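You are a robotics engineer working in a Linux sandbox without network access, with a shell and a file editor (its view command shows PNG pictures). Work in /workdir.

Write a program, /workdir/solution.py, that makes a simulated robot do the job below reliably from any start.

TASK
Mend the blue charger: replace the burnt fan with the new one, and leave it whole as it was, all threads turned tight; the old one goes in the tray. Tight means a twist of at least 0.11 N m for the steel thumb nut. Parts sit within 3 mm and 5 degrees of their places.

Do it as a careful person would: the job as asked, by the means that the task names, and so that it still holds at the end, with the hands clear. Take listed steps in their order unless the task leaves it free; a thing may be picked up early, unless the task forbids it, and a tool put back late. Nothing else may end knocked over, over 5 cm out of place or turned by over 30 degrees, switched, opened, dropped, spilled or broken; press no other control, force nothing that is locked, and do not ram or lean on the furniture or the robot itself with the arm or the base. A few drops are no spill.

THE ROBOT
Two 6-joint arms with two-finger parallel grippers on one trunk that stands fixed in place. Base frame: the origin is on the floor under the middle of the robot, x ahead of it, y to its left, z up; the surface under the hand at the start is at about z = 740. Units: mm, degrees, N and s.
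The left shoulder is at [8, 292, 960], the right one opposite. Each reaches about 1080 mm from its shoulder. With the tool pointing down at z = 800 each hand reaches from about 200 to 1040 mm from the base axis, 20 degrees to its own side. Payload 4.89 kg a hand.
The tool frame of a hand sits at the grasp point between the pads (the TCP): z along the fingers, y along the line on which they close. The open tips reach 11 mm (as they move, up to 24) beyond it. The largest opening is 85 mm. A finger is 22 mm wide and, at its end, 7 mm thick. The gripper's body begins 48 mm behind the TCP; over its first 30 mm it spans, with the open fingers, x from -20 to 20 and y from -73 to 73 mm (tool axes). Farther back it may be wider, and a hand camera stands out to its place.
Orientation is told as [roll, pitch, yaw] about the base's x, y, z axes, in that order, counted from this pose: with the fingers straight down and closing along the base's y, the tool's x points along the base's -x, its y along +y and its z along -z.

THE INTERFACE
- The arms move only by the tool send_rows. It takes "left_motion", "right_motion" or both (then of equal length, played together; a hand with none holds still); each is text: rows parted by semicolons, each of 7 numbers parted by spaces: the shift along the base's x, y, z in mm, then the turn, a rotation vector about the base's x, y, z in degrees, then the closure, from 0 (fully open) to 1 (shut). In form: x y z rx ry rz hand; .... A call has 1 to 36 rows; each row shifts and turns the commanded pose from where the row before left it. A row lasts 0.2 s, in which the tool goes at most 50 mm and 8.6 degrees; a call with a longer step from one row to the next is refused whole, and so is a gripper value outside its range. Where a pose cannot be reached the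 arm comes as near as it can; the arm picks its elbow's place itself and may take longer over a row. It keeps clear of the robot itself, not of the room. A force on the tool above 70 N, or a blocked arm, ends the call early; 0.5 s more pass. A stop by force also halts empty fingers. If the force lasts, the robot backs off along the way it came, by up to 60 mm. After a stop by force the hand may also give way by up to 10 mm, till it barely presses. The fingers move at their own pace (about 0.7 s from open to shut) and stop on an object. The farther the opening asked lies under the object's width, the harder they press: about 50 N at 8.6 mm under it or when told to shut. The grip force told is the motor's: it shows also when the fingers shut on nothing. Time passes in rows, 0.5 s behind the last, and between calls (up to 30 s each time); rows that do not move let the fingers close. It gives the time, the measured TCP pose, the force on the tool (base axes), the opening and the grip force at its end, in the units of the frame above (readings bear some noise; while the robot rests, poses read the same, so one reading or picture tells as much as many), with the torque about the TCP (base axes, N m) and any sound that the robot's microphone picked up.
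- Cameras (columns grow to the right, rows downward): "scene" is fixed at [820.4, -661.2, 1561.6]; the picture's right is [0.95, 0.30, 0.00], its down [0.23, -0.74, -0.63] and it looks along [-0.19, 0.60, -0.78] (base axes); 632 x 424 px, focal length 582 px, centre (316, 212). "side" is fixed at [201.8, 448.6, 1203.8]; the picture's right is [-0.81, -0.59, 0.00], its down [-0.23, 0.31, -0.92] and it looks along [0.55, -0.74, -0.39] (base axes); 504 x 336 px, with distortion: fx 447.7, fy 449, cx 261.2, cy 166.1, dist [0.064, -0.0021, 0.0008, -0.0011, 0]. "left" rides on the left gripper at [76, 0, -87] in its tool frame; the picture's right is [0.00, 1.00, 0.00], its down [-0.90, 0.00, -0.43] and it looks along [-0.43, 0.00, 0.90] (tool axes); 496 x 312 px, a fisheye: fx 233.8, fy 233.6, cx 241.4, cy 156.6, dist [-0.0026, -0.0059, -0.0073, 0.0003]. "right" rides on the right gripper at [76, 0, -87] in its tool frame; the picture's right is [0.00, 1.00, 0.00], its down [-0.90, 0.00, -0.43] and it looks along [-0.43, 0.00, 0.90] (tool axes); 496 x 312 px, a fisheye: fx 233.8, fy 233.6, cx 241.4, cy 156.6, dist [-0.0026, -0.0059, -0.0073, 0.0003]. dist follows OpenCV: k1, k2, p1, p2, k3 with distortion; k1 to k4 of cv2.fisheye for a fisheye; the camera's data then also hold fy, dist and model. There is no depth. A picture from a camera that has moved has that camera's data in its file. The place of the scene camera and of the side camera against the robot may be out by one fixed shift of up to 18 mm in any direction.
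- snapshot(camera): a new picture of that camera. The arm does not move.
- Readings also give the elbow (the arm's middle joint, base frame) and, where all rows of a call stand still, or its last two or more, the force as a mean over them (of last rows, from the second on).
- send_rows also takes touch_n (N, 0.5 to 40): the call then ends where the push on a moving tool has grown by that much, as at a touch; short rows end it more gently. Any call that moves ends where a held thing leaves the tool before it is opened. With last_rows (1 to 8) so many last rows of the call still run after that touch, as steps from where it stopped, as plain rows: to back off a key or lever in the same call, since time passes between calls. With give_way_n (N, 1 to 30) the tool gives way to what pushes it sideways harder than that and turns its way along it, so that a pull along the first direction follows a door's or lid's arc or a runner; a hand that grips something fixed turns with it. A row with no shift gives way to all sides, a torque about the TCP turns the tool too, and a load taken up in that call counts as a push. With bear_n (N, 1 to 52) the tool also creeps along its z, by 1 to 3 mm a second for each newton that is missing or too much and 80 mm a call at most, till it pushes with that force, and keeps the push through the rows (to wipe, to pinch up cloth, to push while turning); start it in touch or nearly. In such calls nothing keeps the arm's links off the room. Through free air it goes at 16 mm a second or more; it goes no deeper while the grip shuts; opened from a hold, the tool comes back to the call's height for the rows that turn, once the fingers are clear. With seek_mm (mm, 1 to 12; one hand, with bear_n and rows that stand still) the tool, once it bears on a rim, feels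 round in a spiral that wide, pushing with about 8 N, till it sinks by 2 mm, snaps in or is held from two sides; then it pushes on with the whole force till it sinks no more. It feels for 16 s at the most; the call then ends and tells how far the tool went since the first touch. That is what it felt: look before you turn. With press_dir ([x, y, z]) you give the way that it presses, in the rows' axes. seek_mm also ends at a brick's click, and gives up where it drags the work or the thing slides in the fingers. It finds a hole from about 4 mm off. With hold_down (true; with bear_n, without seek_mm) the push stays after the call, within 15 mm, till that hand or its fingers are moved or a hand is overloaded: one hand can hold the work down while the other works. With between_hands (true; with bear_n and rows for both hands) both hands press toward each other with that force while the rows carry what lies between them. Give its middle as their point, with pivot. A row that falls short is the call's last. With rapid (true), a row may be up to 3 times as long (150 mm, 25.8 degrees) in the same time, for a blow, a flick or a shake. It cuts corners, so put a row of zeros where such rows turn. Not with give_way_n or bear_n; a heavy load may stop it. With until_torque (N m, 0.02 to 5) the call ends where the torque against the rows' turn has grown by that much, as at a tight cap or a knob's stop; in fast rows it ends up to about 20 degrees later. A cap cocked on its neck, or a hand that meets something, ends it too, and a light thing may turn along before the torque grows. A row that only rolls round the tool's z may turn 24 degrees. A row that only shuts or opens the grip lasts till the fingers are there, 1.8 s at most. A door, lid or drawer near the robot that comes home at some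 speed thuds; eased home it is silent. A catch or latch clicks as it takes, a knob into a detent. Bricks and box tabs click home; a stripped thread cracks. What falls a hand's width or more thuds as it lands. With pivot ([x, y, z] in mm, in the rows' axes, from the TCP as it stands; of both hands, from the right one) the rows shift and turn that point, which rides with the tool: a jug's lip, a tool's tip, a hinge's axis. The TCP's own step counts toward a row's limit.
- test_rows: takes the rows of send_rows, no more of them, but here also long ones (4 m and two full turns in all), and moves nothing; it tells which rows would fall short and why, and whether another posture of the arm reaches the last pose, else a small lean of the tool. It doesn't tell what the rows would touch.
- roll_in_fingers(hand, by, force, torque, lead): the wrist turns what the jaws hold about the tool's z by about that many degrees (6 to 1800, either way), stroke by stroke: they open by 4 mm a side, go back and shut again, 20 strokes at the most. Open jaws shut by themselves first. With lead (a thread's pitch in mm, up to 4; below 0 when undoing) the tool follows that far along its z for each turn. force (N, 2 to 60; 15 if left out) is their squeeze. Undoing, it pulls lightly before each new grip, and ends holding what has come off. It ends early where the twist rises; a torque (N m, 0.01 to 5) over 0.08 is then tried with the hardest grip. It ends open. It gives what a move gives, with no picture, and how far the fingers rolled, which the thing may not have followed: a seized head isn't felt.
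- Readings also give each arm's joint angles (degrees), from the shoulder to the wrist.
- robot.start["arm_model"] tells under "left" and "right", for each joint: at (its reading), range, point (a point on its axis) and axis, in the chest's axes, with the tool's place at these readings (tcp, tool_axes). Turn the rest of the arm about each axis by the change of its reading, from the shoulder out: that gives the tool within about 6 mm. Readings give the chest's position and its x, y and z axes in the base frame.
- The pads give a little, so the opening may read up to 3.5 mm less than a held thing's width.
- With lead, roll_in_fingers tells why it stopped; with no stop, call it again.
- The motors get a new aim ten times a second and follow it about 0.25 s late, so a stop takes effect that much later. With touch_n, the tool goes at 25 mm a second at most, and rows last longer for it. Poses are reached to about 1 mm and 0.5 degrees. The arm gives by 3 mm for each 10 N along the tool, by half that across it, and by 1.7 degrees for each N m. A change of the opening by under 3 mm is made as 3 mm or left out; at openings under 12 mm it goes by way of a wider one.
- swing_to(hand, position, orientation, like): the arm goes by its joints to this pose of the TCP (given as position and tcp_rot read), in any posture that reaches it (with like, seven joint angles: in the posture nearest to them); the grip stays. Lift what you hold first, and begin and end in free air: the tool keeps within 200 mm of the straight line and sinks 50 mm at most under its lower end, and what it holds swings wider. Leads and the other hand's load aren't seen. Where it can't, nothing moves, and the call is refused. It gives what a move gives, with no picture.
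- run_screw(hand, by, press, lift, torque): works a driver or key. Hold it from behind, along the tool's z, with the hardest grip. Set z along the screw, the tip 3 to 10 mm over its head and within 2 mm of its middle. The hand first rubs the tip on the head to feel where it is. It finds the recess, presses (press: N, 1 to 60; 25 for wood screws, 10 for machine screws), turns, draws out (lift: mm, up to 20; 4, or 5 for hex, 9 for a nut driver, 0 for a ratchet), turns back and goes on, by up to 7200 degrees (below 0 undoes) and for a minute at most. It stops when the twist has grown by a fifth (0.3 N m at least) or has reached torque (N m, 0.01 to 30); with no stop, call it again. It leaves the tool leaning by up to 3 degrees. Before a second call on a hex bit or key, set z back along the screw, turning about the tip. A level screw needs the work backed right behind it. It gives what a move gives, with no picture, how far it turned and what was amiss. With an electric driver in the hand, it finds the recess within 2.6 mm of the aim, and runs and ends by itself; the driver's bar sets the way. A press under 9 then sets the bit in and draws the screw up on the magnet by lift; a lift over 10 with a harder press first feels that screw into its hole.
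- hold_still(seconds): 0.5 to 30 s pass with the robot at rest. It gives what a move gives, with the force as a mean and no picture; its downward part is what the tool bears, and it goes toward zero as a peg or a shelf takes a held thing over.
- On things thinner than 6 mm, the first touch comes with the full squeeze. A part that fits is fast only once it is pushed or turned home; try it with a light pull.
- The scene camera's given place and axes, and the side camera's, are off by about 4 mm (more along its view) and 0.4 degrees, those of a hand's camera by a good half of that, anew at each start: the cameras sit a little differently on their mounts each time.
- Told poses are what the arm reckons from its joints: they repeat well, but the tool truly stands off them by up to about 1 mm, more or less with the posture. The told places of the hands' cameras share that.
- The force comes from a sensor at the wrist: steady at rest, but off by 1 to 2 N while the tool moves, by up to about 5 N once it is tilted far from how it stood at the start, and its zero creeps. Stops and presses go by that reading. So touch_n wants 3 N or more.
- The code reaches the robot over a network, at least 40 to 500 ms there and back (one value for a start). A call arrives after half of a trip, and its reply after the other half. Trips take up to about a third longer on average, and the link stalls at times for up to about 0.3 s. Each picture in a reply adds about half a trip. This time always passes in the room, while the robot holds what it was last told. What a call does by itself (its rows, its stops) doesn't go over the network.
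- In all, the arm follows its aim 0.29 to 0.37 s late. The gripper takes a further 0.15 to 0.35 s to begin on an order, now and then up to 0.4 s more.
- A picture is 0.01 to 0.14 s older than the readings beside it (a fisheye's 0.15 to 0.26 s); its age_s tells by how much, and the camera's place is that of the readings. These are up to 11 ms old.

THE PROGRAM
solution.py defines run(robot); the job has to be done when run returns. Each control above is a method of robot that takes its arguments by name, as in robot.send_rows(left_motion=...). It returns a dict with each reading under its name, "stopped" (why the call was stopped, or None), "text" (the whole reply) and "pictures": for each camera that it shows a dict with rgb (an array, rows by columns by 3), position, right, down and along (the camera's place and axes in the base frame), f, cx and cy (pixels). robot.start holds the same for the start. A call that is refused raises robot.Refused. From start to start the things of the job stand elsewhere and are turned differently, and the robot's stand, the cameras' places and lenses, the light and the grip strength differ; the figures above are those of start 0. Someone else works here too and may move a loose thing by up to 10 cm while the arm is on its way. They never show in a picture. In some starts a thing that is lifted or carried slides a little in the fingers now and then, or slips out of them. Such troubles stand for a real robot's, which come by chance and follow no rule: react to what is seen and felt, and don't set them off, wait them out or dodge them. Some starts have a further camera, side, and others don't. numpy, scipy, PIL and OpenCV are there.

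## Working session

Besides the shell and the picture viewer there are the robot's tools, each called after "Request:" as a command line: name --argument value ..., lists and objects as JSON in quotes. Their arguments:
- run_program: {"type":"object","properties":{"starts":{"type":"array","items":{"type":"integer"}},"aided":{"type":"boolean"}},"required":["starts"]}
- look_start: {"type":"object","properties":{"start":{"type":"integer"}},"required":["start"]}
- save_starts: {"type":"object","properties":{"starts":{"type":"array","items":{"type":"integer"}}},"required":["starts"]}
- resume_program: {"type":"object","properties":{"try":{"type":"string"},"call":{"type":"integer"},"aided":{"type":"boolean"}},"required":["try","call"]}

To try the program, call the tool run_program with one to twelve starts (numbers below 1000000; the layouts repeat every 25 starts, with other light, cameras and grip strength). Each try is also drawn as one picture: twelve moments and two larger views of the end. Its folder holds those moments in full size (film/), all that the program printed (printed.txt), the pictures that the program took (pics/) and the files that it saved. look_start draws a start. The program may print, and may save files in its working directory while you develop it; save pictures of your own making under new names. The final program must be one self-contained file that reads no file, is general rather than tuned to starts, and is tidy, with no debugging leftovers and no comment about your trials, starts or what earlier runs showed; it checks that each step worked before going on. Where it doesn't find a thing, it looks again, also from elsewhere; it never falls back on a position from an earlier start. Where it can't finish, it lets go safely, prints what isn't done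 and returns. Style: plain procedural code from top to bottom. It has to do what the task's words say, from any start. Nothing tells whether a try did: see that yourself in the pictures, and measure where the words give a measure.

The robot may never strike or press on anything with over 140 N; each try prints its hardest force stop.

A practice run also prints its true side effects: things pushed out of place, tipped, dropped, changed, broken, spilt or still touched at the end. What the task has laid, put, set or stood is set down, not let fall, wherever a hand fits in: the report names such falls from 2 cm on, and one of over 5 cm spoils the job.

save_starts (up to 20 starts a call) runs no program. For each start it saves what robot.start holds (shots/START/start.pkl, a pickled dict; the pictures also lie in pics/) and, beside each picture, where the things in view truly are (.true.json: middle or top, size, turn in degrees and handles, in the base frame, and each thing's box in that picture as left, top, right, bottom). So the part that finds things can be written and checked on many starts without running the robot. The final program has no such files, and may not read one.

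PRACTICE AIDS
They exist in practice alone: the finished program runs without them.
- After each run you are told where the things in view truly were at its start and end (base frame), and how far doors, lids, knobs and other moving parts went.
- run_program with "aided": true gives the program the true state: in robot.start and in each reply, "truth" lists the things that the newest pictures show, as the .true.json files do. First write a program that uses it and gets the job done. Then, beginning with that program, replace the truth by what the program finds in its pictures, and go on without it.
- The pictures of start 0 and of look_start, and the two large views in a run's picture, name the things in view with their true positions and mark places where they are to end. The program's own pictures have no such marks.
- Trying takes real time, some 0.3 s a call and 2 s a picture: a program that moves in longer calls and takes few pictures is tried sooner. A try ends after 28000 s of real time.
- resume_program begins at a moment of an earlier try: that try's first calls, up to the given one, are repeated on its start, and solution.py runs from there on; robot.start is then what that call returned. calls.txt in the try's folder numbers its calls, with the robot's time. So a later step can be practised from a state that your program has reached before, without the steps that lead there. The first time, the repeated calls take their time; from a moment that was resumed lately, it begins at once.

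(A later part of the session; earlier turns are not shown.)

```bash
cd /workdir/dev; cat p4b_stray.py; cat p3_vision.py
```

```text
# ---------------------------------------------------------------- finding what has fallen or been pushed

def circle_round(robot, spot, radius, z):
    """Pictures of a spot from all sides, taken higher up where the hand needs the room."""
    set_fingers(robot, FULLY_OPEN)
    views = []
    for wrist in math.copysign(1, state['wrist']) * np.arange(157.5, -160, -45):
        hand = compose(with_wrist(flat_pose(*spot[:2], z, 0), wrist), flat_pose(-radius, 0, 0, 0))
        while clearance(within_reach(hand), FULLY_OPEN) < 22:
            hand = raised(hand, 10)
        if stretch(within_reach(hand)) <= ARM_LENGTH:
            (go if views else travel)(robot, hand)
            views.append(look(robot))
    return views


def dark_spots(view):
    """The directions in which a view shows small dark spots."""
    light = cv2.GaussianBlur(np.log(view['rgb'].mean(2) + 30), (0, 0), 0.9)
    rims = [cv2.circle(np.zeros((9, 9), np.uint8), (4, 4), radius, 1) for radius in (3, 4)]
    depth = np.max([cv2.erode(light, rim) for rim in rims], 0) - light
    middles = []
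    for row, col in zip(*np.nonzero((depth == cv2.dilate(depth, np.ones((5, 5)))) & (depth > 0.035))):
        patch = cv2.getRectSubPix(light, (7, 7), (float(col), float(row)))
        weight = np.maximum(0, light[row, col] + 0.7 * depth[row, col] - patch)
        middles.append([col, row] + np.array([weight.sum(0), weight.sum(1)]) @ np.arange(-3, 4) / weight.sum())
    lines = sight_lines(view, np.reshape(middles, (-1, 2)))
    return lines[visible(view, view['pose'][0] + 150 * lines)]


def spots_in_space(a, b):
    """The points over the table at which two views both show a dark spot."""
    lines_a, lines_b = dark_spots(a)[:, None], dark_spots(b)[None]
    base, normal = b['pose'][0] - a['pose'][0], np.cross(lines_a, lines_b)
    size = np.sum(normal ** 2, -1) + 1e-9
    far = np.sum(np.cross(base, lines_b) * normal, -1) / size
    points = a['pose'][0] + far[..., None] * lines_a + normal * (normal @ base / size / 2)[..., None]
    meet = (np.abs(normal @ base) < 1.3 * np.sqrt(size)) & (far > 50) & (far < 400)
    return points[meet & (points[..., 2] > MAT_Z - 4) & (points[..., 2] < STUD_Z + 40)]


def square_faces(a, b):
    """Poses of faces whose corner holes two views may show: three holes, or the upper two of a plate on edge."""
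    points = spots_in_space(a, b)
    gaps = np.linalg.norm(points[:, None] - points, axis=-1)
    side, diagonal, high = np.abs(gaps - 50) < 2, np.abs(gaps - 70.7) < 2, np.abs(points[:, 2] - MAT_Z - 55) < 2.5
    holes = [points[[i, k, j]] for i, j in np.argwhere(np.triu(diagonal)) for k in np.flatnonzero(side[i] & side[j])]
    holes += [(points[i], points[k], points[k] - (0, 0, 50)) for i, k in np.argwhere(np.triu(side) & high & high[:, None])]
    for first, corner, last in holes:
        normal = np.cross(first - corner, last - corner)
        normal *= np.sign(normal @ (a['pose'][0] - corner)) / 50
        yield (first + last) / 2, Rotation.align_vectors([normal, first - corner], [[0, 0, 50], [50, 0, 0]])[0].as_matrix()


def facing_views(views, face):
    return [view for view in views if local(face, view['pose'][0])[2] > 0.35 * math.dist(face[0], view['pose'][0])]


def tone_at(views, face, quarter):
    """A face's colour against the mat's, at these points of one quarter of it and at their mirror images."""
    points = place(face, [[(a * x, b * y, 0) for x, y in quarter for a in (-1, 1) for b in (-1, 1)]])
    seen = np.vstack([tones(sample(view['soft'], project(view, points)))[visible(view, points)] for view in views])
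    return np.median(seen, 0) - state['mat'] if len(seen) else np.zeros(3)


def square_part(views, face):
    """Which part a face with corner holes belongs to, if any, and whether it is that part's top."""
    light, cool, _ = tone_at(views, face, ((27, 19), (19, 27), (20.5, 23.5), (23.5, 20.5)))
    bars = grille(0)
    flush, deep = (np.mean([abs(best_match([view], bars, face, [0, 0, z, 0, 0, 0])[1]) for view in views]) for z in (0, -7.5))
    bars[:, 5] = ANY_CHANGE
    if max(flush, deep) > 0.15 and light > -0.8:
        return 'guard', flush > deep
    if light < -0.48:
        return ('old fan', True) if cool < 0.08 else ('new fan', tone_at(views, face, [(3, 3)])[1] > 0.9)
    return 'filter' if best_match(views, bars, face, [0] * 6)[1] < 0.3 else None, True


def squares_in(views):
    """The poses of the fans, the guard and the filter, as far as the views show them, however they lie."""
    faces = [best_match(pair, SQUARE_FACE, face, [0] * 6) for pair in zip(views, views[1:] + views[:1])
             for face in square_faces(*pair) if len(facing_views(views, face)) > 1 and before_board(face[0]) > 0]
    found, near = {}, (-0.8, 0, 0.8)
    for face, score in sorted(faces, key=lambda match: -match[1]):
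        on_edge = abs(face[0][2] - MAT_Z - 30) < 3 and abs(tilt_of(face) - 90) < 3
        if score > (0.42 if on_edge else 0.66):
            facing = facing_views(views, face)
            face, _ = best_match(facing, SQUARE_FACE, face, [near, near, near, 0, 0, 0])
            face, score = best_match(facing, SQUARE_FACE, face, [0, 0, near, (-2, 0, 2), (-2, 0, 2), 0])
            name, is_top = square_part(facing, face)
            log('face', face, tilt_of(face), score, name, is_top)
            if name and score > 0.45:
                found.setdefault(name, compose(face, flat_pose(0, 0, -height(name), 0)) if is_top else pitched(face, 180))
    return found


def charger_boxes():
    charger = state['things']['charger']
    return [(charger, BOXES['charger'][0], np.subtract(BOXES['charger'][1], 1))] + stack_boxes(charger)


def on_ground(points):
    """The points under or over these at which a small thing would lie."""
    points, things = points.copy(), state['things']
    points[..., 2] = MAT_Z
    tops = [('tray', things['tray'], TRAY_Z), ('charger', things['charger'], DECK_Z)]
    for name, pose, top in tops + [(name, things['charger'], SEAT_Z[name] + height(name)) for name in state['stack']]:
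        points[outside(name, pose, points) < 0, 2] = top
    return points


def specks(views, points):
    """How much the views show, on each of these points, something of a nut's size that is unlike all round it."""
    points, rays = points + (0, 0, 8), ring(0, 0, 0, 1, ANY_CHANGE, count=8)[:, :2]
    total = count = 0
    for view in views:
        uv, image = project(view, points), (tones(view['soft']) * (0.6, 1, 2)).astype(np.float32)
        scale = view['focal'][0] / np.linalg.norm(points - view['pose'][0], axis=-1, keepdims=True)
        inner, outer = (np.array([sample(image, uv + radius * scale * ray) for ray in rays]) for radius in (4.5, 13))
        stands_out, clutter = (np.tanh(np.linalg.norm(steps, axis=-1) / 0.15).mean(0)
                               for steps in (inner - outer, (outer - np.roll(outer, 1, 0)) / 2))
        seen = visible(view, points, charger_boxes())
        total, count = total + (stands_out - clutter) * seen, count + seen
    return total / np.maximum(count, 3)


def likely_nuts(views, last_seen, passed):
    """Up to three places where the views may show a stray nut: no known thing, and none of the places passed."""
    points = on_ground(area_grid(MAT_Z))
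    off_mat = CELL * cv2.distanceTransform((~state['area']).astype(np.uint8), cv2.DIST_L2, 5)
    from_last = np.linalg.norm(points - last_seen, axis=-1)
    scores = specks(views, points) - 0.09 * (points[..., 2] == MAT_Z) - off_mat / 1000 - from_last / 4000
    scores[before_board(points) < 0] = 0
    for name, pose in [*loose_parts().items(), *((nut, seat(nut)) for nut in state['nuts'])]:
        scores[outside(name, pose, points) < 8] = 0
    for _ in range(3):
        for spot in passed:
            scores[np.linalg.norm((points - spot)[..., :2], axis=-1) < 15] = 0
        log('speck', points.reshape(-1, 3)[scores.argmax()], float(scores.max()))
        if scores.max() < 0.3:
            return
        passed.append(points.reshape(-1, 3)[scores.argmax()])
        yield passed[-1]


def nut_at(robot, spot):
    """The pose of a nut at this spot, upright or not, from a close look all round it. None if there is no nut."""
    views, guess, near = circle_round(robot, spot, 0, spot[2] + 88), flat_pose(*spot, 0), range(-6, 7)
    log('close', float(np.max(specks(views, plane_grid(guess, 7.5, CELL)))))
    if np.max(specks(views, plane_grid(guess, 7.5, CELL))) < 0.37:
        return None
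    stands = best_match(views, BORE, guess, [near, near, (-2, 0), 0, 0, 0], charger_boxes())[1] > 0.88
    found = [(*best_match(views, model, guess, [near, near, 0, 0, 0, yaws], charger_boxes()), stance)
             for model, yaws, stance in (NUT_STANCES[:2] if stands else NUT_STANCES[2:])]
    log('nut stances', *[each for match in found for each in match[:2]])
    pose, _, stance = max(found, key=lambda match: match[1])
    return compose(pose, stance)


def locate(robot):
    """Find a stray part, round where it was lost or else all over the mat. Of several, gives the highest."""
    lost, charger = sorted(state['astray']), state['things']['charger']
    last_seen, passed = state['things'][lost[0]][0], [place(charger, SOCKET)]
    spots = [(last_seen, 0), (last_seen, 60), (charger[0], 0)]
    for spot, wider in spots + [(spot, wider) for wider in (0, 60) for spot in LOOKOUTS]:
        if lost[0] in STUDS:
            views = circle_round(robot, spot, wider, VIEW_Z)
            pose = next(filter(None, (nut_at(robot, speck) for speck in likely_nuts(views, last_seen, passed))), None)
            found = {lost[0]: pose} if pose else {}
        else:
            found = squares_in(circle_round(robot, spot, 90 + wider, TRAVEL_Z))
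        found = {name: nearest_quarter(pose, state['things'][name]) for name, pose in found.items() if name in lost}
        log('located', *[each for name, pose in found.items() for each in (name, pose, tilt_of(pose))])
        if found:
            state['things'].update(found)
            return max(found, key=lambda name: place(found[name], corners(name))[:, 2].max())
    raise Missing('the %s is not to be found' % ' or the '.join(lost))

# ---------------------------------------------------------------- cameras

def mounted(picture, mount):
    """The camera of a picture, put right by the mount's error (shift, turn; camera axes)."""
    axes = Rotation.from_matrix(np.array([picture['right'], picture['down'], picture['along']]).T).as_matrix()
    return {'pose': (np.array(picture['position']) + axes @ mount[:3], axes @ turn(mount[3:])),
            'focal': np.array([picture['f'], picture.get('fy', picture['f'])]),
            'centre': np.array([picture['cx'], picture['cy']]),
            'fisheye': picture.get('model') == 'fisheye',
            'dist': np.array(picture.get('dist', np.zeros(5)), float)}


def make_view(picture, tool, width, mount):
    """A picture with its camera, the hand's pose and the channels that edges are sought in."""
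    view = mounted(picture, mount)
    rgb = picture['rgb'].astype(np.float32)
    smooth = cv2.GaussianBlur(rgb, (0, 0), 0.6)
    grey = smooth.mean(2)
    view.update(picture=picture, tool=tool, width=width, rgb=rgb, soft=cv2.GaussianBlur(rgb, (0, 0), 1.1), boxes=[],
                channels=np.dstack([grey, smooth[..., 2] - smooth[..., 0]]))
    return view


def look(robot):
    picture = robot.snapshot(camera='right')['pictures']['right']
    hand = state['hand']
    view = make_view(picture, (hand[0], hand[1] @ TOOL_DOWN), state['width'], state['mount'])
    if state['held']:
        low, high = BOXES[kind(state['held'])]
        view['boxes'].append((compose(hand, state['grip']), np.subtract(low, (4, 1, 5)), np.add(high, (4, 1, 1))))
    return view


def project(view, points):
    q = local(view['pose'], points)
    k = view['dist']
    if view['fisheye']:
        r = np.hypot(q[..., 0], q[..., 1]) + 1e-9
        t = np.arctan2(r, q[..., 2])
        s = t * t
        scale = np.where(t < 1.4, t * (1 + s * (k[0] + s * (k[1] + s * (k[2] + s * k[3])))), 9.0) / r
        uv = q[..., :2] * scale[..., None]
    else:
        uv = q[..., :2] / np.maximum(q[..., 2:], 1.0)
        u, v = uv[..., 0], uv[..., 1]
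        s = np.minimum(u * u + v * v, 3.0)
        radial = 1 + s * (k[0] + s * (k[1] + s * k[4]))
        uv = np.stack([u * radial + 2 * k[2] * u * v + k[3] * (s + 2 * u * u),
                       v * radial + k[2] * (s + 2 * v * v) + 2 * k[3] * u * v], -1)
    return uv * view['focal'] + view['centre']


def sight_lines(view, pixels):
    """The directions in which the hand's fisheye sees these pixels."""
    flat = (pixels - view['centre']) / view['focal']
    bent = angle = np.linalg.norm(flat, axis=1, keepdims=True) + 1e-9
    for _ in range(4):
        angle = bent / np.polyval(np.r_[view['dist'][3::-1], 1], angle ** 2)
    return np.hstack([flat / bent * np.sin(angle), np.cos(angle)]) @ view['pose'][1].T


def sample(image, uv):
    uv = uv.astype(np.float32)
    return cv2.remap(image, uv[..., 0], uv[..., 1], cv2.INTER_CUBIC, borderMode=cv2.BORDER_REPLICATE)


def behind_box(view, points, pose, low, high):
    """Which points a box (corners low and high in the frame of pose) hides from the camera."""
    eye = local(pose, view['pose'][0])
    ray = local(pose, points) - eye
    ray = np.where(np.abs(ray) < 1e-9, 1e-9, ray)
    a, b = (np.array(low) - eye) / ray, (np.array(high) - eye) / ray
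    enter, leave = np.minimum(a, b).max(-1), np.maximum(a, b).min(-1)
    return (enter < leave) & (enter < 1) & (leave > 0)


def visible(view, points, boxes=()):
    """Which points lie in the picture, with neither the gripper nor one of the boxes before them."""
    uv = project(view, points)
    rows, cols = view['rgb'].shape[:2]
    seen = (uv[..., 0] > 4) & (uv[..., 0] < cols - 5) & (uv[..., 1] > 4) & (uv[..., 1] < rows - 5)
    seen &= np.linalg.norm((uv - view['centre']) / view['focal'], axis=-1) < 1.0
    gap, tip = view['width'] / 2 - 0.5, tip_reach(view['width']) + 2
    hand = [((-13, gap, -50), (13, gap + 12, tip)), ((-21, gap + 3, -70), (21, 82, tip - 30))]
    hand += [((a[0], -b[1], a[2]), (b[0], -a[1], b[2])) for a, b in hand] + [((-21, -82, -90), (21, 82, -47))]
    for box in [(view['tool'], low, high) for low, high in hand] + view['boxes'] + list(boxes):
        seen &= ~behind_box(view, points, *box)
    return seen


def plane_grid(pose, half, step):
    """Points of a square patch of a pose's xy plane; x runs along the columns, y along the rows."""
    ticks = np.arange(-half, half + step / 2, step)
    x, y = np.meshgrid(ticks, ticks)
    return place(pose, np.stack([x, y, np.zeros_like(x)], -1))


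# ---------------------------------------------------------------- edge models
# A row of a model is one point of an edge: place (3), normal in the part's plane (2), how the
# picture changes along that normal, and when the edge counts.

BRIGHTER, DARKER, LESS_BLUE, BLUER, ANY_CHANGE = range(5)
ALWAYS, WALL_HIDDEN, WALL_SHOWN = range(3)


def ring(x, y, z, radius, change, when=ALWAYS, count=None):
    a = np.linspace(0, 2 * math.pi, count or max(14, int(3.5 * radius)), endpoint=False) + 0.1
    return np.array([[x + radius * c, y + radius * s, z, c, s, change, when] for c, s in zip(np.cos(a), np.sin(a))])


def frame(x0, x1, y0, y1, z, change, when=ALWAYS, corner=3.0):
    rows = []
    for x in np.arange(x0 + corner, x1 - corner + 0.01, 2.0):
        rows += [[x, y0, z, 0, -1, change, when], [x, y1, z, 0, 1, change, when]]
    for y in np.arange(y0 + corner, y1 - corner + 0.01, 2.0):
        rows += [[x0, y, z, -1, 0, change, when], [x1, y, z, 1, 0, change, when]]
    return np.array(rows)


def corner_holes(z, signs=((1, 1), (-1, -1), (1, -1), (-1, 1))):
    return np.vstack([ring(25 * x, 25 * y, z, 2.05, BRIGHTER, count=20) for x, y in signs])


def grille(z):
    """The bars and rings of the guard, lighter than what lies behind them."""
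    rows = np.vstack([ring(0, 0, z, r + 1.15 * side, DARKER if side > 0 else BRIGHTER) for r in (11, 17, 23) for side in (-1, 1)])
    rows = rows[np.abs(rows[:, :2]).min(1) > 2.5]
    bars = []
    for along in (-26, -20, -14, -8, 8, 14, 20, 26):
        for side in (-1, 1):
            bars += [[along, 1.15 * side, z, 0, side, DARKER, ALWAYS], [1.15 * side, along, z, side, 0, DARKER, ALWAYS]]
    return np.vstack([rows, bars])


def square(z, change):
    return frame(-30, 30, -30, 30, z, change, WALL_HIDDEN, 5)


FREE_CORNERS = ((1, -1), (-1, 1))
CASE = frame(-87.7, 87.7, -54.0, 54.0, -4, LESS_BLUE, WALL_HIDDEN, 7)
LABEL = frame(-81.3, -40.6, -18.3, 18.3, -0.4, BLUER)
HUB = ring(0, 0, 23.6, 11.25, LESS_BLUE)
BORE = ring(0, 0, 14, 2.25, BRIGHTER, count=20)
HELD_MODELS = {
    'cover': corner_holes(18.5),
    'guard': corner_holes(8.5),
    'filter': corner_holes(10),
    'new fan': np.vstack([corner_holes(25), HUB]),
    'old fan': corner_holes(25),
    'nut': BORE,
}
LOOSE_MODELS = {
    'charger': np.vstack([CASE, LABEL]),
    'tray': np.vstack([frame(-52, 52, -60, 60, 24, BLUER, WALL_HIDDEN, 8), frame(-52, 52, -60, 60, 0, BLUER, WALL_SHOWN, 8)]),
    'cover': np.vstack([HELD_MODELS['cover'], square(18, ANY_CHANGE)]),
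    'guard': np.vstack([HELD_MODELS['guard'], square(8, ANY_CHANGE)]),
    'filter': np.vstack([HELD_MODELS['filter'], square(10, ANY_CHANGE)]),
    'new fan': np.vstack([HELD_MODELS['new fan'], square(25, ANY_CHANGE)]),
    'old fan': np.vstack([HELD_MODELS['old fan'], square(25, ANY_CHANGE)]),
    'nut': np.vstack([BORE, ring(0, 0, 14, 7.8, ANY_CHANGE, WALL_HIDDEN)]),
}
STACK_MODELS = {
    None: ring(0, 0, 0.2, 26.7, BLUER),
    'old fan': np.vstack([corner_holes(25, FREE_CORNERS), square(25, BLUER)[::3]]),
    'new fan': np.vstack([corner_holes(25, FREE_CORNERS), HUB]),
    'filter': np.vstack([corner_holes(35, FREE_CORNERS), square(35, DARKER)[::3]]),
    'guard': np.vstack([corner_holes(43.5, FREE_CORNERS), grille(43.3)]),
}
STACK_MODELS['cover'] = STACK_MODELS['guard']
SQUARE_FACE = np.vstack([corner_holes(0), frame(-30, 30, -30, 30, 0, ANY_CHANGE, corner=5)[::2],
                         ring(0, 0, 0, 26.7, ANY_CHANGE, count=40)])
NUT_SIDE = np.vstack([frame(-1, 7, -7.9, 7.9, 8, ANY_CHANGE, corner=1), frame(-7, -1, -4, 4, 8, ANY_CHANGE, corner=1)])
# A nut upright, on its head and on its side: its edges, the yaws to try, and its pose in the model's frame.
NUT_STANCES = (
    (np.vstack([BORE, ring(0, 0, 14, 7.8, ANY_CHANGE, WALL_HIDDEN, 60)]), 0, flat_pose(0, 0, 0, 0)),
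    (np.vstack([BORE, ring(0, 0, 8, 7.8, ANY_CHANGE, WALL_HIDDEN, 60)]), 0, pitched(flat_pose(0, 0, 14, 0), 180)),
    (NUT_SIDE[(NUT_SIDE[:, 0] != -1) | (np.abs(NUT_SIDE[:, 1]) > 5)], range(-180, 180, 6), pitched(flat_pose(-7, 0, 8, 0), 90)),
)


def in_sight(view, model, pose, boxes=()):
    """The rows of a model whose edges can be seen at this pose."""
    points = place(pose, model[:, :3])
    normals = model[:, 3:5] @ pose[1][:, :2].T
    facing = np.sum((view['pose'][0] - points) * normals, 1)
    use = visible(view, points + 1.5 * normals, boxes) & visible(view, points - 1.5 * normals, boxes)
    return model[use & np.choose(model[:, 6].astype(int), [True, facing < 0, facing > 0])]


def changes(kinds, step):
    """Steps in the picture's channels, each read as the kind of change that its edge should show."""
    grey, blue = step[..., 0], step[..., 1]
    return np.choose(kinds.astype(int), [grey, -grey, -blue, blue, np.hypot(grey, blue)])


def best_match(views, model, pose, ranges, boxes=()):
    """Try a grid of poses round this one: ranges gives the shifts along its axes and the turns about them.

    Gives the pose at which the model's edges show best in the views, and how well, up to 1."""
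    grid = np.stack(np.meshgrid(*ranges), -1).reshape(-1, 6).astype(float)
    turns, scores = turn(grid[:, 3:]), []
    for view in views:
        rows = in_sight(view, model, pose, boxes)
        if len(rows) < 12:
            continue
        sides = []
        for side in (-1.2, 1.2):
            points = rows[:, :3] + side * np.pad(rows[:, 3:5], ((0, 0), (0, 1)))
            points = np.einsum('gij,pj->gpi', turns, points) + grid[:, None, :3]
            sides.append(sample(view['channels'], project(view, place(pose, points))))
        level = (sides[0][..., 0] + sides[1][..., 0]) / 2 + 10
        scores.append(np.tanh(changes(rows[:, 5], sides[1] - sides[0]) / (0.25 * level)).mean(1))
    if not scores:
        return pose, 0.0
    scores = np.mean(scores, 0)
    best = (scores - 0.002 * np.linalg.norm(grid / np.maximum(1, np.abs(grid).max(0) / 12), axis=1)).argmax()
    return compose(pose, (grid[best, :3], turns[best])), float(scores[best])


def match_edges(view, model, pose, reach, boxes=()):
    """Seek each model point's edge in the picture, within reach pixels along its normal.

    Gives the rows of the model that are in sight, their pixels, the normals there and the edges' strengths."""
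    model = in_sight(view, model, pose, boxes)
    points, normals = place(pose, model[:, :3]), model[:, 3:5] @ pose[1][:, :2].T
    if not len(model):
        return model, np.zeros((0, 2)), np.zeros((0, 2)), np.zeros(0)
    uv = project(view, points)
    across = (project(view, points + 0.2 * np.cross(pose[1][:, 2], normals)) - uv)[:, ::-1] * [1, -1]
    across *= np.sign(np.sum(across * (project(view, points + 0.2 * normals) - uv), 1))[:, None]
    across /= np.linalg.norm(across, axis=1, keepdims=True) + 1e-12
    steps = np.arange(-reach - 0.75, reach + 0.76, 0.25)
    profile = sample(view['channels'], uv[:, None] + steps[None, :, None] * across[:, None])
    response, steps = changes(model[:, 5:6], profile[:, 4:] - profile[:, :-4]), steps[2:-2]
    peak = (response[:, 1:-1] >= response[:, :-2]) & (response[:, 1:-1] >= response[:, 2:])
    score = np.where(peak, response[:, 1:-1] * (1 - 0.4 * (steps[1:-1] / reach) ** 2), 0)
    best, rows = score.argmax(1) + 1, np.arange(len(model))
    before, top, after = (response[rows, best + k] for k in (-1, 0, 1))
    shift = steps[best] + 0.25 * np.clip(0.5 * (after - before) / (2 * top - before - after + 1e-6), -1, 1)
    return model, uv + shift[:, None] * across, across, np.where(score.max(1) > 0, top, 0)


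def misses(view, pose, matches):
    """How far, in pixels, the model's points lie from the edges matched to them."""
    model, pixels, across, _ = matches
    return np.sum((project(view, place(pose, model[:, :3])) - pixels) * across, 1)


def fit_edges(view, model, pose, spread, boxes=(), reaches=(3, 2, 2)):
    """Fit a pose to the picture. spread tells how far it may be off along and about its own axes.

    Gives the pose and the share of the points in sight that found their edge."""
    def changed(by):
        return compose(pose, (by[:3], turn(by[3:])))

    spread = np.maximum(np.array(spread, float), 1e-3)
    change = np.zeros(6)
    for reach in reaches:
        matches = match_edges(view, model, changed(change), reach, boxes)
        if len(matches[0]) < 12:
            return pose, 0.0
        trust = np.clip(matches[3] / 8, 0, 1) ** 2
        for width in (reach, 0.6 * reach, 0.45 * reach):
            miss = misses(view, changed(change), matches)
            slopes = np.column_stack([(misses(view, changed(change + 0.01 * e), matches) - miss) / 0.01 for e in np.eye(6)])
            weight = trust * np.clip(1 - (miss / (1.5 * width)) ** 2, 0, 1) ** 2 / 0.4 ** 2
            normal = slopes.T @ (weight[:, None] * slopes) + np.diag(spread ** -2)
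            change -= np.linalg.solve(normal, slopes.T @ (weight * miss) + change / spread ** 2)
    good = (np.abs(misses(view, changed(change), matches)) < 0.8) & (matches[3] > 2)
    return changed(change), float(good.mean())
```

```bash
cd /workdir/dev; cat p5_job.py
```

```text
# ---------------------------------------------------------------- taking and holding

GRIP_DEPTH = {'old fan': 22.0, 'new fan': 22.0, 'cover': 19.0, 'filter': 19.0, 'guard': 19.0, 'nut': 25.5}
LEAN_BACK, LEAN_OVER = -32.0, 62.0
LEAST_ROOM = 5.0


def open_width(name):
    return breadth(name) + 12


def seat(name):
    """The pose that a part has in the whole charger."""
    return compose(state['things']['charger'], flat_pose(*STUDS.get(name, (0, 0)), SEAT_Z[kind(name)] - DECK_Z, 0))


def grip_on(name, part, angle=0):
    """The hand's pose for gripping an upright part, turned against it by an angle."""
    return turned(raised(part, GRIP_DEPTH[kind(name)]), angle)


def grip_angles(name):
    """The turns against a loose part at which it may be gripped. The cover, gripped crosswise, gets squared up."""
    return {'nut': range(0, 360, 30), 'cover': (90, 270)}.get(kind(name), range(0, 360, 180 if 'fan' in name else 90))


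def room_to_grip(name, pose):
    return max(clearance(within_reach(grip_on(name, pose, angle)), open_width(name), name) for angle in grip_angles(name))


def lowest(name, pose):
    """The height of a part's lowest point."""
    return place(pose, corners(name))[:, 2].min()


def hand_for(target):
    """The hand's pose that brings the held part to a target, with its lowest point at the target's height."""
    hand = within_reach(compose(target, inverse(state['grip'])))
    part = compose(hand, state['grip'])
    return hand[0] + np.r_[(target[0] - part[0])[:2], target[0][2] - lowest(state['held'], part)], hand[1]


def shut_on(robot, name):
    set_fingers(robot, 0)
    if not -4 < state['width'] - breadth(name) < 2.5:
        raise Failed('the fingers missed the %s' % name)


def grasp(robot, name, hand, above):
    """Lower the open fingers round a part from so far above, and shut them."""
    line_up(robot, raised(hand, above))
    if feel(robot, aim_at_height(hand[0][2] + state['aim'][0][2] - state['hand'][0][2]), 3, 5):
        raise Failed('the fingers met something beside the %s' % name)
    shut_on(robot, name)


def forget(name):
    """Note that a part is no longer where it was."""
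    state['things'].pop(name, None)
    for key in ('stack', 'nuts', 'done'):
        state[key] = [other for other in state[key] if other not in members(name)]


def hold(name, grip):
    forget(name)
    state.update(held=name, grip=grip)


def draw_up(robot, by):
    """Go up, at first so far with a light pull only."""
    if feel(robot, raised(state['aim'], by), 3, 25):
        raise Failed('something holds the hand down')
    rise(robot)


def release(robot):
    name, state['held'] = state['held'], None
    set_fingers(robot, open_width(name))


def filter_shows(view, cover):
    """Whether the filter's wall shows under the guard's: lighter than that, and of nearly the same hue."""
    walls = place(cover, [[(-30, y, z) for y in range(-20, 21, 4)] for z in (5, 14.5)])
    light, cool, _ = np.subtract(*np.median(tones(sample(view['soft'], project(view, walls))), 1))
    log('walls', float(light), float(cool))
    return light > 0.15 and -0.19 < cool < 0.1


def measure_grip(robot):
    """See how the held part sits in the fingers now. Gives the view."""
    name, hand, view = state['held'], state['hand'], look(robot)
    model, boxes, view['boxes'] = HELD_MODELS[kind(name)], view['boxes'], []
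    quarter = 90 * round(yaw_of(state['grip']) / 90)
    pose = compose(hand, flat_pose(state['grip'][0][0] * (kind(name) == 'nut'), 0, -GRIP_DEPTH[kind(name)], 0))
    if kind(name) == 'nut':
        pose, score = best_match([view], model, pose, [0, 0, np.arange(-9, 5, 0.5), 0, 0, 0])
        pose, share = fit_edges(view, model, pose, [0, 0.3, 1, 0, 0, 0], reaches=(2, 2))
    else:
        pose, score = best_match([view], model, pose, [range(-8, 9), [-0.8, 0, 0.8], range(-16, 5), 0, range(-12, 13, 3), 0])
        pose, share = fit_edges(view, model, pose, [2, 1, 2, 0.5, 3, 1])
        grip = relative(hand, pose)
        if tilt_of(grip) < 1.2:
            pose, share = fit_edges(view, model, compose(hand, flat_pose(*grip[0], yaw_of(grip))), [2, 1, 2, 0, 0, 1])
    log('grip', name, relative(hand, pose), tilt_of(relative(hand, pose)), score, share)
    if score < 0.6 or share < 0.3:
        raise Failed('the %s does not sit right in the fingers' % name)
    state['grip'] = turned(relative(hand, pose), quarter)
    if name == 'cover' and not filter_shows(view, pose):
        raise Failed('the filter is gone from under the guard')
    view['boxes'] = boxes
    return view


def check_unmoved(view, name):
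    """Make sure that a thing stands where it stood. Gives its pose in this view."""
    pose = measure(view, name, state['things'][name])
    if pose is None or apart(pose, state['things'][name]) > 3.5:
        raise Failed('the %s has moved' % name)
    return pose


def pick_up(robot, name):
    """Pick a loose part up, with a grip that also suits its place on the charger."""
    def worth(angle):
        at_seat = 0 if kind(name) == 'nut' else merit(grip_on(name, seat(name), angle), breadth(name), 'charger')
        return merit(grip_on(name, state['things'][name], angle), open_width(name), name) + at_seat

    if 'fan' in name:
        find_fan(robot, name)
    if room_to_grip(name, state['things'][name]) < LEAST_ROOM:
        raise Failed('there is no room to grip the %s' % name)
    angle = max(grip_angles(name), key=worth)
    set_fingers(robot, open_width(name))
    travel(robot, raised(grip_on(name, state['things'][name], angle), height(name) + 20))
    part = check_unmoved(look(robot), name)
    grasp(robot, name, grip_on(name, part, angle), height(name) + 8)
    grip = relative(state['hand'], part)
    hold(name, flat_pose(grip[0][0], 0, grip[0][2], 0 if kind(name) == 'nut' else -angle))
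    rise(robot)


def lift_off(robot, name):
    """Draw the topmost part up off the studs."""
    angle = max((0, 180), key=lambda angle: merit(grip_on(name, seat(name), angle), open_width(name), 'charger'))
    find_studs(robot, yaw_of(seat(name)) + angle)
    part = seat(name)
    set_fingers(robot, open_width(name))
    travel(robot, raised(grip_on(name, part, angle), STUD_Z - part[0][2] + 15))
    check_unmoved(look(robot), 'charger')
    grasp(robot, name, grip_on(name, part, angle), height(name) + 8)
    hold(name, relative(grip_on(name, part, angle), part))
    draw_up(robot, STUD_Z + 6 - part[0][2])


def regrip(robot, nut, wrist):
    """Open, turn the wrist back to this angle, and shut on the nut again, with the finger tips clear of the guard."""
    set_fingers(robot, breadth(nut) + 9)
    z = max(state['hand'][0][2], grip_on(nut, seat(nut))[0][2] + 0.8)
    if z > state['hand'][0][2] + 1:
        move(robot, raised(state['aim'], z - state['hand'][0][2]))
    roll(robot, state['wrist'] - wrist, 23.5)
    settle(robot, within_reach(flat_pose(*seat(nut)[0][:2], z, yaw_of(state['hand']))), 0.5)
    shut_on(robot, nut)


def comes_free(robot):
    """Pull lightly at the gripped nut. If its thread holds it, go back."""
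    before = state['aim']
    held_fast = feel(robot, raised(before, 10), 1, 4)
    log('pull', held_fast)
    if held_fast:
        move(robot, before)
    return not held_fast


def unscrew(robot, nut):
    """Turn a nut off its stud, stroke by stroke, and lift it."""
    find_studs(robot, yaw_of(with_wrist(seat(nut), WRIST_LIMIT)))
    hand = with_wrist(grip_on(nut, seat(nut)), WRIST_LIMIT)
    set_fingers(robot, open_width(nut))
    travel(robot, raised(hand, 25))
    check_unmoved(look(robot), 'charger')
    grasp(robot, nut, hand, 22)
    for stroke in range(14):
        if stroke:
            regrip(robot, nut, WRIST_LIMIT)
        roll(robot, state['wrist'] + WRIST_LIMIT, 20 if stroke else 10, PITCH * (stroke < 7))
        if stroke >= 6 and comes_free(robot):
            hold(nut, flat_pose(0, 0, -GRIP_DEPTH['nut'], 0))
            rise(robot)
            return
    raise Failed('the %s does not come off' % nut)


def stance(grip):
    """How nearly upright a part gripped so can be stood on the mat: its tilt, and the hand's pitch for that."""
    upright = math.degrees(math.atan2(-grip[1][0, 2], grip[1][2, 2]))
    tilt = next(tilt for tilt in (0, 90, -90, 180) if LEAN_BACK <= wrap(upright + tilt) <= LEAN_OVER + 10 * (tilt == 0))
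    return abs(tilt), min(wrap(upright + tilt), LEAN_OVER)


def any_grips(name):
    """Ways to grip a part however it lies, no deeper than lets the tips pass neither a plug, nor the surface under
    it now, nor the mat when it is stood again. Each is the hand's pose, the grip and how good a hold it gives."""
    tip, half = tip_reach(breadth(name) - 3), breadth(name) / 2
    tips = np.array([(x, y, -tip) for x in (-11, 11) for y in (-half - 8, half + 8)])
    plugs = np.reshape([(x, 0, z) for x in (-8, 0, 8) for z in (0, 12.5, 25) if 'fan' in name], (-1, 3))
    gripped = [(x, 0, z) for x in range(-26, 27, 2) for z in (0, height(name))]
    if kind(name) == 'nut':
        gripped = [(0, 0, z) for z in range(6, 15)]
    for angle, pitch in itertools.product(range(0, 360, 30 if kind(name) == 'nut' else 90), range(-180, 180, 10)):
        part, axes = turned(state['things'][name], angle), turn([0, -pitch, 0])
        tilt, lean = stance((None, axes))
        up_now, up_then = (part[1] @ axes.T)[2], turn([0, lean, 0])[2]
        for aside in np.linspace(-0.8 * half, 0.8 * half, 13) if up_now[2] > 0.74 else ():
            at_tips = [aside, 0, -tip] - axes[:, 2] * height(name) / 2, axes
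            depth = min(12, *(-tip - 1 - z for x, _, z in place(at_tips, plugs) if abs(x) < 13),
                        *(((tips @ up).min() - (place(at_tips, corners(name)) @ up).min() - gap) / up[2]
                          for up, gap in ((up_now, 0.5), (up_then, -5 if tilt else -1))))
            for less in (0, 7, 14):
                grip = raised(at_tips, depth - less)
                x, _, z = place(grip, gripped).T
                covered, hand = np.minimum(11 - np.abs(x), z + tip).max(), compose(part, inverse(grip))
                if covered > 2:
                    yield hand, turned(grip, -angle), (3 * min(covered, 7) - 0.5 * (tilt + less)
                                                       - 0.1 * (tilt_of(hand) + abs(lean) + abs(aside)))


def fetch(robot, name):
    """Pick up a part that lies amiss, in a grip that brings it nearer to upright. A grip that failed counts less."""
    def worth(way):
        tried = sum(apart(way[0], hand) < 12 and np.linalg.norm(turn_of(way[0][1] @ hand[1].T)) < 25 for hand in state['tried'])
        return way[2] + merit(way[0], open_width(name), name) - 20 * tried

    ways = list(any_grips(name))
    if not ways:
        raise Failed('the %s offers no grip' % name)
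    hand, grip, _ = max(ways, key=worth)
    log('fetch', name, hand, tilt_of(hand), grip, stance(grip), _, clearance(hand, open_width(name), name))
    state['tried'].append(hand)
    above = place(state['things'][name], corners(name))[:, 2].max() + 32 - hand[0][2]
    while clearance(within_reach(raised(hand, above)), open_width(name), name) < 12:
        above += 5
    set_fingers(robot, open_width(name))
    travel(robot, raised(hand, above + 10))
    grasp(robot, name, hand, above)
    hold(name, grip)
    draw_up(robot, 25)


# ---------------------------------------------------------------- putting down

def set_down(robot, target):
    """Lower the held part till it stands at the target, and let go. A stray part is set down by touch alone."""
    name = state['held']
    travel(robot, raised(hand_for(target), free_height() - hand_for(target)[0][2]))
    if not state['astray']:
        measure_grip(robot)
    hand = hand_for(target)
    go(robot, raised(hand, free_height() - hand[0][2]))
    touched = feel(robot, raised(hand, 14), 5, 7) or feel(robot, raised(hand, -25), 1.5, 3.5)
    if not state['astray']:
        measure_grip(robot)
    part = compose(state['hand'], state['grip'])
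    log('down', name, touched, part, lowest(name, part))
    above = lowest(name, part) - target[0][2]
    if not touched or (above > 13 if state['astray'] else abs(above) > 5):
        raise Failed('the %s did not come to stand' % name)
    release(robot)
    state['things'][name] = flat_pose(*part[0][:2], target[0][2], yaw_of(part))
    rise(robot)


def room_for_later(name, target):
    """How well a part that is put down at this target could be gripped again: the cover, or a part on its side."""
    x, y, z = target[1][:, 2]
    if abs(z) < 0.5:
        from_top = flat_pose(*target[0][:2], MAT_Z + 18 + breadth(name) / 2, math.degrees(math.atan2(-y, -x)))
        return merit(pitched(from_top, -20), open_width(name), name) - 20 * (abs(wrist_angle(from_top)) > 130)
    return 2 * min(room_to_grip(name, target), 20) if name == 'cover' else 0


def park(robot, name):
    """Stand the held part on a free piece of the mat, well off its rim. A steep lean goes to the arm's right."""
    points, free, lean = area_grid(MAT_Z), state['bare'].copy(), stance(state['grip'])[1]
    for other, pose in state['things'].items():
        if other != name:
            free &= outside(other, pose, points) > (20 if other == 'new fan' or other in state['astray'] else 8)
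    room, inland = (CELL * cv2.distanceTransform(zone.astype(np.uint8), cv2.DIST_L2, 5) for zone in (free, state['area']))
    from_charger, from_shoulder = (np.linalg.norm((points - point)[..., :2], axis=-1)
                                   for point in (state['things']['charger'][0], state['shoulder']))
    worth = (1.5 * np.minimum(room, 42 + breadth(name) / 2) + 0.3 * np.minimum(inland, 130)
             - 0.1 * from_charger - 0.3 * np.maximum(0, from_shoulder - 820))
    spots = sorted(zip(worth[::4, ::4][free[::4, ::4]], points[::4, ::4][free[::4, ::4]]), key=lambda spot: -spot[0])
    choices = []
    for value, spot in spots[:600 if lean > 35 else 30]:
        for wrist in (90,) if lean > 35 else range(-150, 151, 20):
            target = spot, pitched(with_wrist(flat_pose(*spot, 0), wrist), lean)[1] @ state['grip'][1]
            choices.append((value + room_for_later(name, target) + merit(hand_for(target), open_width(name), name), target))
    if not choices:
        raise Failed('there is no room on the mat')
    target = max(choices, key=lambda choice: choice[0])[1]
    log('park', name, target, lean, clearance(hand_for(target), open_width(name), name))
    state['bare'] &= np.linalg.norm((points - target[0])[..., :2], axis=-1) > 12
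    set_down(robot, target)


def is_in_tray(name):
    return np.abs(local(state['things']['tray'], state['things'][name][0])[:2]).max() < 28


def check_in_tray(robot, name):
    find(robot, 'tray')
    find(robot, name)
    if not is_in_tray(name):
        raise Failed('the %s is not in the tray' % name)


def put_in_tray(robot, name):
    """Set the held fan down in the middle of the tray, with the fingers along its longer side."""
    find(robot, 'tray')
    floor = raised(state['things']['tray'], TRAY_Z - MAT_Z)
    target = max((compose(turned(floor, angle), flat_pose(-4.5, 0, 0, 0)) for angle in (0, 180)),
                 key=lambda pose: merit(hand_for(pose), open_width(name), 'tray'))
    set_down(robot, target)
    check_in_tray(robot, name)
    state['done'].append(name)


def onto_studs(robot, target, depth):
    """Bring the held part over the studs' tips, and lower it onto them by this depth."""
    over = raised(target, STUD_Z + 4.5 - target[0][2])
    travel(robot, raised(hand_for(over), 14))
    check_unmoved(measure_grip(robot), 'charger')
    line_up(robot, hand_for(over))
    start = state['hand'][0][2]
    touched = feel(robot, raised(state['aim'], -4.5 - depth), 1.2, 3)
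    log('tips', touched, start - state['hand'][0][2] - 4.5)
    return touched


def seek_studs(robot):
    send(robot, [np.zeros(6)] * 2, bear_n=8, seek_mm=3)
    state['aim'] = state['hand']
    log('seek', state['hand'])


def held_height(robot):
    """The height of the held nut's underside. In the fingers it can only have slid down."""
    before = state['grip'][0][2]
    measure_grip(robot)
    return state['hand'][0][2] + min(before, state['grip'][0][2])


def on_studs(robot, name):
    """Look whether a part sits on the studs, on top of what is known to be there."""
    if kind(name) != 'nut':
        try:
            return fit_stack(find(robot, 'charger'), name)[1] > 0.8
        except Missing:
            return False
    view = find_studs(robot, yaw_of(state['things']['charger']))
    near = (-0.7, 0, 0.7)
    pose, score = best_match([view], LOOSE_MODELS['nut'], seat(name), [near, near, np.arange(-1, 7, 0.5), 0, 0, 0])
    log('nut there', name, relative(state['things']['charger'], pose), score)
    return score > 0.6


def slide_on(robot, name):
    """Slide the held part down the studs, press it home and let go."""
    find_studs(robot, yaw_of(seat(name)) - yaw_of(state['grip']))
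    if onto_studs(robot, seat(name), 7) and feel(robot, raised(state['aim'], -6), 1, 7):
        seek_studs(robot)
    home = SEAT_Z[name] - state['grip'][0][2]
    if state['hand'][0][2] > home + 4:
        feel(robot, aim_at_height(home + 2), 2.5, 8)
    touched = feel(robot, aim_at_height(home - 8), 1, 12 if name == 'new fan' else 6)
    view, near, part = look(robot), np.arange(-2, 2.1, 0.5), compose(state['hand'], state['grip'])
    view['boxes'] = []
    yaw = yaw_of(part) + wrap(yaw_of(seat(name)) - yaw_of(part), 90)
    pose, score = best_match([view], STACK_MODELS[name], flat_pose(*part[0][:2], DECK_Z, yaw),
                             [near, near, np.arange(-2, 12, 0.5), 0, 0, (-0.7, 0, 0.7)])
    log('home', name, touched, state['hand'][0][2] - home, pose[0][2] - DECK_Z, score)
    if not touched or score < 0.6 or pose[0][2] > DECK_Z + 2.5:
        raise Failed('the %s did not go home' % name)
    release(robot)
    rise(robot)
    if not on_studs(robot, name):
        raise Failed('the %s does not sit on the studs' % name)
    state['stack'] += members(name)


def screw_on(robot, nut):
    """Set the held nut on its stud, turn it down and make it tight."""
    find_studs(robot, yaw_of(with_wrist(seat(nut), -WRIST_LIMIT)))
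    touched = onto_studs(robot, with_wrist(seat(nut), -WRIST_LIMIT), 10)
    z = held_height(robot)
    if touched and z > STUD_Z - 2:
        seek_studs(robot)
        z = held_height(robot)
    log('nut on', touched, z)
    if not touched or not SEAT_Z['nut'] + 1.5 < z < STUD_Z - 1.5:
        raise Failed('the %s did not find its stud' % nut)
    state['held'] = None
    state['nuts'].append(nut)
    move(robot, raised(state['aim'], -1))
    total = 0
    for stroke in range(12):
        if stroke:
            regrip(robot, nut, -WRIST_LIMIT)
        before = state['wrist']
        seated = roll(robot, before - WRIST_LIMIT, 20 if total < 1500 else 12, PITCH, until_torque=0.09)
        total += state['wrist'] - before
        log('stroke', total, seated)
        if seated:
            break
        if stroke == 1 and comes_free(robot):
            hold(nut, flat_pose(0, 0, -GRIP_DEPTH['nut'], 0))
            raise Failed('the thread of the %s did not catch' % nut)
    if not seated or total < 1000:
        raise Failed('the %s did not run down its thread' % nut)
    tighten(robot, nut)
    set_fingers(robot, open_width(nut))
    rise(robot)
    state['done'].append(nut)


def tighten(robot, nut):
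    """Turn a seated nut till a fresh grip meets well over the twist asked for at once."""
    for _ in range(8):
        regrip(robot, nut, 0)
        stopped = roll(robot, -100, 3, until_torque=0.22)
        log('tighten', stopped, state['wrist'])
        regrip(robot, nut, 0)
        firm = roll(robot, -16, 2, until_torque=0.14)
        log('firm', firm, state['wrist'])
        if firm:
            roll(robot, -12, 2)
            return
    raise Failed('the %s does not get tight' % nut)


# ---------------------------------------------------------------- the job

TASKS = {
    'old fan': (put_in_tray, 'put the burnt fan in the tray'),
    'new fan': (slide_on, 'fit the new fan'),
    'filter': (slide_on, 'put the filter back'),
    'guard': (slide_on, 'put the guard back'),
    'nut 1': (screw_on, 'screw the first nut tight'),
    'nut 2': (screw_on, 'screw the second nut tight'),
}
MOVES, MISHAPS = 150, 16


def unfinished():
    """The parts that are not yet where they are to end, in the order of the work."""
    fitted = [] if 'old fan' in state['stack'] else state['stack']
    return [name for name in TASKS if name not in fitted + state['done']]


def next_part():
    """The part that the work asks for next, or None if all are in place."""
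    if 'old fan' in state['stack']:
        top = (state['stack'] + state['nuts'][::-1])[-1]
        return 'cover' if top == 'guard' else top
    name = next(iter(unfinished()), None)
    return 'cover' if name == 'filter' and 'cover' in (state['held'], *state['things']) else name


def recover(robot, name):
    """After a mishap with a part, get the hand clear. The part is astray till it is seen again."""
    state['aim'] = state['hand']
    if state['held'] and not is_gripped(state['held']):
        state['held'] = None
    if state['held'] == 'cover':
        state.update(held='guard', grip=compose(state['grip'], flat_pose(0, 0, height('filter'), 0)))
    last_seen = state['things'].get(name, flat_pose(*state['hand'][0][:2], MAT_Z, 0))
    forget(name)
    for part in members(name):
        state['astray'].add(part)
        state['things'][part] = last_seen
    if not state['held']:
        set_fingers(robot, min(FULLY_OPEN, state['width'] + 12))
    draw_up(robot, np.clip(STUD_Z + 40 - state['hand'][0][2], 1, 60))


def gather(robot):
    """See where a stray part is: on the studs, upright on the mat with room to grip it, or else to be fetched."""
    astray = state['astray']
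    for name in ('cover', *TASKS):
        comes_next = SEAT_Z[kind(name)] == DECK_Z + sum(height(part) for part in state['stack'])
        if astray.issuperset(members(name)) and comes_next and on_studs(robot, name):
            for part in members(name):
                forget(part)
                astray.remove(part)
                state['nuts' if part in STUDS else 'stack'].append(part)
    if not astray:
        return
    name = locate(robot)
    pose = state['things'][name]
    in_tray = name == 'old fan' and is_in_tray(name)
    flat = flat_pose(*pose[0][:2], TRAY_Z if in_tray else MAT_Z, yaw_of(pose))
    if tilt_of(pose) < 4 and pose[0][2] < flat[0][2] + 2.5 and (in_tray or room_to_grip(name, flat) > LEAST_ROOM + 1):
        state['things'][name] = flat
        astray.remove(name)
        if in_tray:
            state['done'].append(name)
    else:
        fetch(robot, name)


def advance(robot, name):
    """Do the next move with this part."""
    if state['held'] and (state['astray'] or name != next_part()):
        park(robot, name)
    elif state['held']:
        TASKS[members(name)[0]][0](robot, name)
    elif state['astray']:
        gather(robot)
    elif name in state['nuts']:
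        unscrew(robot, name)
    elif members(name)[0] in state['stack']:
        lift_off(robot, name)
    else:
        pick_up(robot, name)


def mend(robot):
    """Go on move by move, and after a mishap from how things then stand, till a last look finds all in place."""
    name, upset, mishaps = None, False, 0
    for _ in range(MOVES):
        try:
            if upset:
                recover(robot, name)
                upset = False
            name = state['held'] or min(state['astray'], default=None) or next_part()
            log('NEXT', name, state['held'], state['astray'])
            if name:
                advance(robot, name)
                continue
            for name in STUDS:
                if not on_studs(robot, name):
                    raise Failed('the %s is not on its stud' % name)
            name = 'old fan'
            check_in_tray(robot, name)
            return
        except (Failed, robot.Refused) as trouble:
            print('Mishap: %s.' % trouble)
            upset, mishaps = True, mishaps + 1
            if mishaps == MISHAPS:
                break
    raise Failed('too much went wrong')


def let_go(robot):
    """Set down what the hand holds, and get clear of the work."""
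    state['aim'] = state['hand']
    if state['held'] and is_gripped(state['held']):
        state['astray'].add(state['held'])
        try:
            park(robot, state['held'])
        except (Failed, robot.Refused):
            state['held'] = None
            feel(robot, aim_at_height(MAT_Z + 12), 2, 4)
    state['held'] = None
    set_fingers(robot, min(FULLY_OPEN, state['width'] + 12))
    move(robot, within_reach(aim_at_height(max(state['aim'][0][2], 1000))))


def run(robot):
    start = robot.start
    state.clear()
    state.update(opening=FULLY_OPEN, mount=np.zeros(6), held=None, things={}, astray=set(), tried=[],
                 stack=['old fan', 'filter', 'guard'], nuts=list(STUDS), done=[],
                 shoulder=start['chest position'] + np.array(start['arm_model']['right']['point'][0]) @ start['chest axes'])
    note(start)
    try:
        park_left_arm(robot)
        survey(robot)
        calibrate(robot)
        mend(robot)
        print('Done: the new fan is in, both nuts are tight and the burnt fan is in the tray.')
    except (Failed, Missing, robot.Refused) as trouble:
        print('Stopped: %s. Not done: %s.' % (trouble, ', '.join(TASKS[name][1] for name in unfinished()) or 'the last check'))
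    let_go(robot)
```

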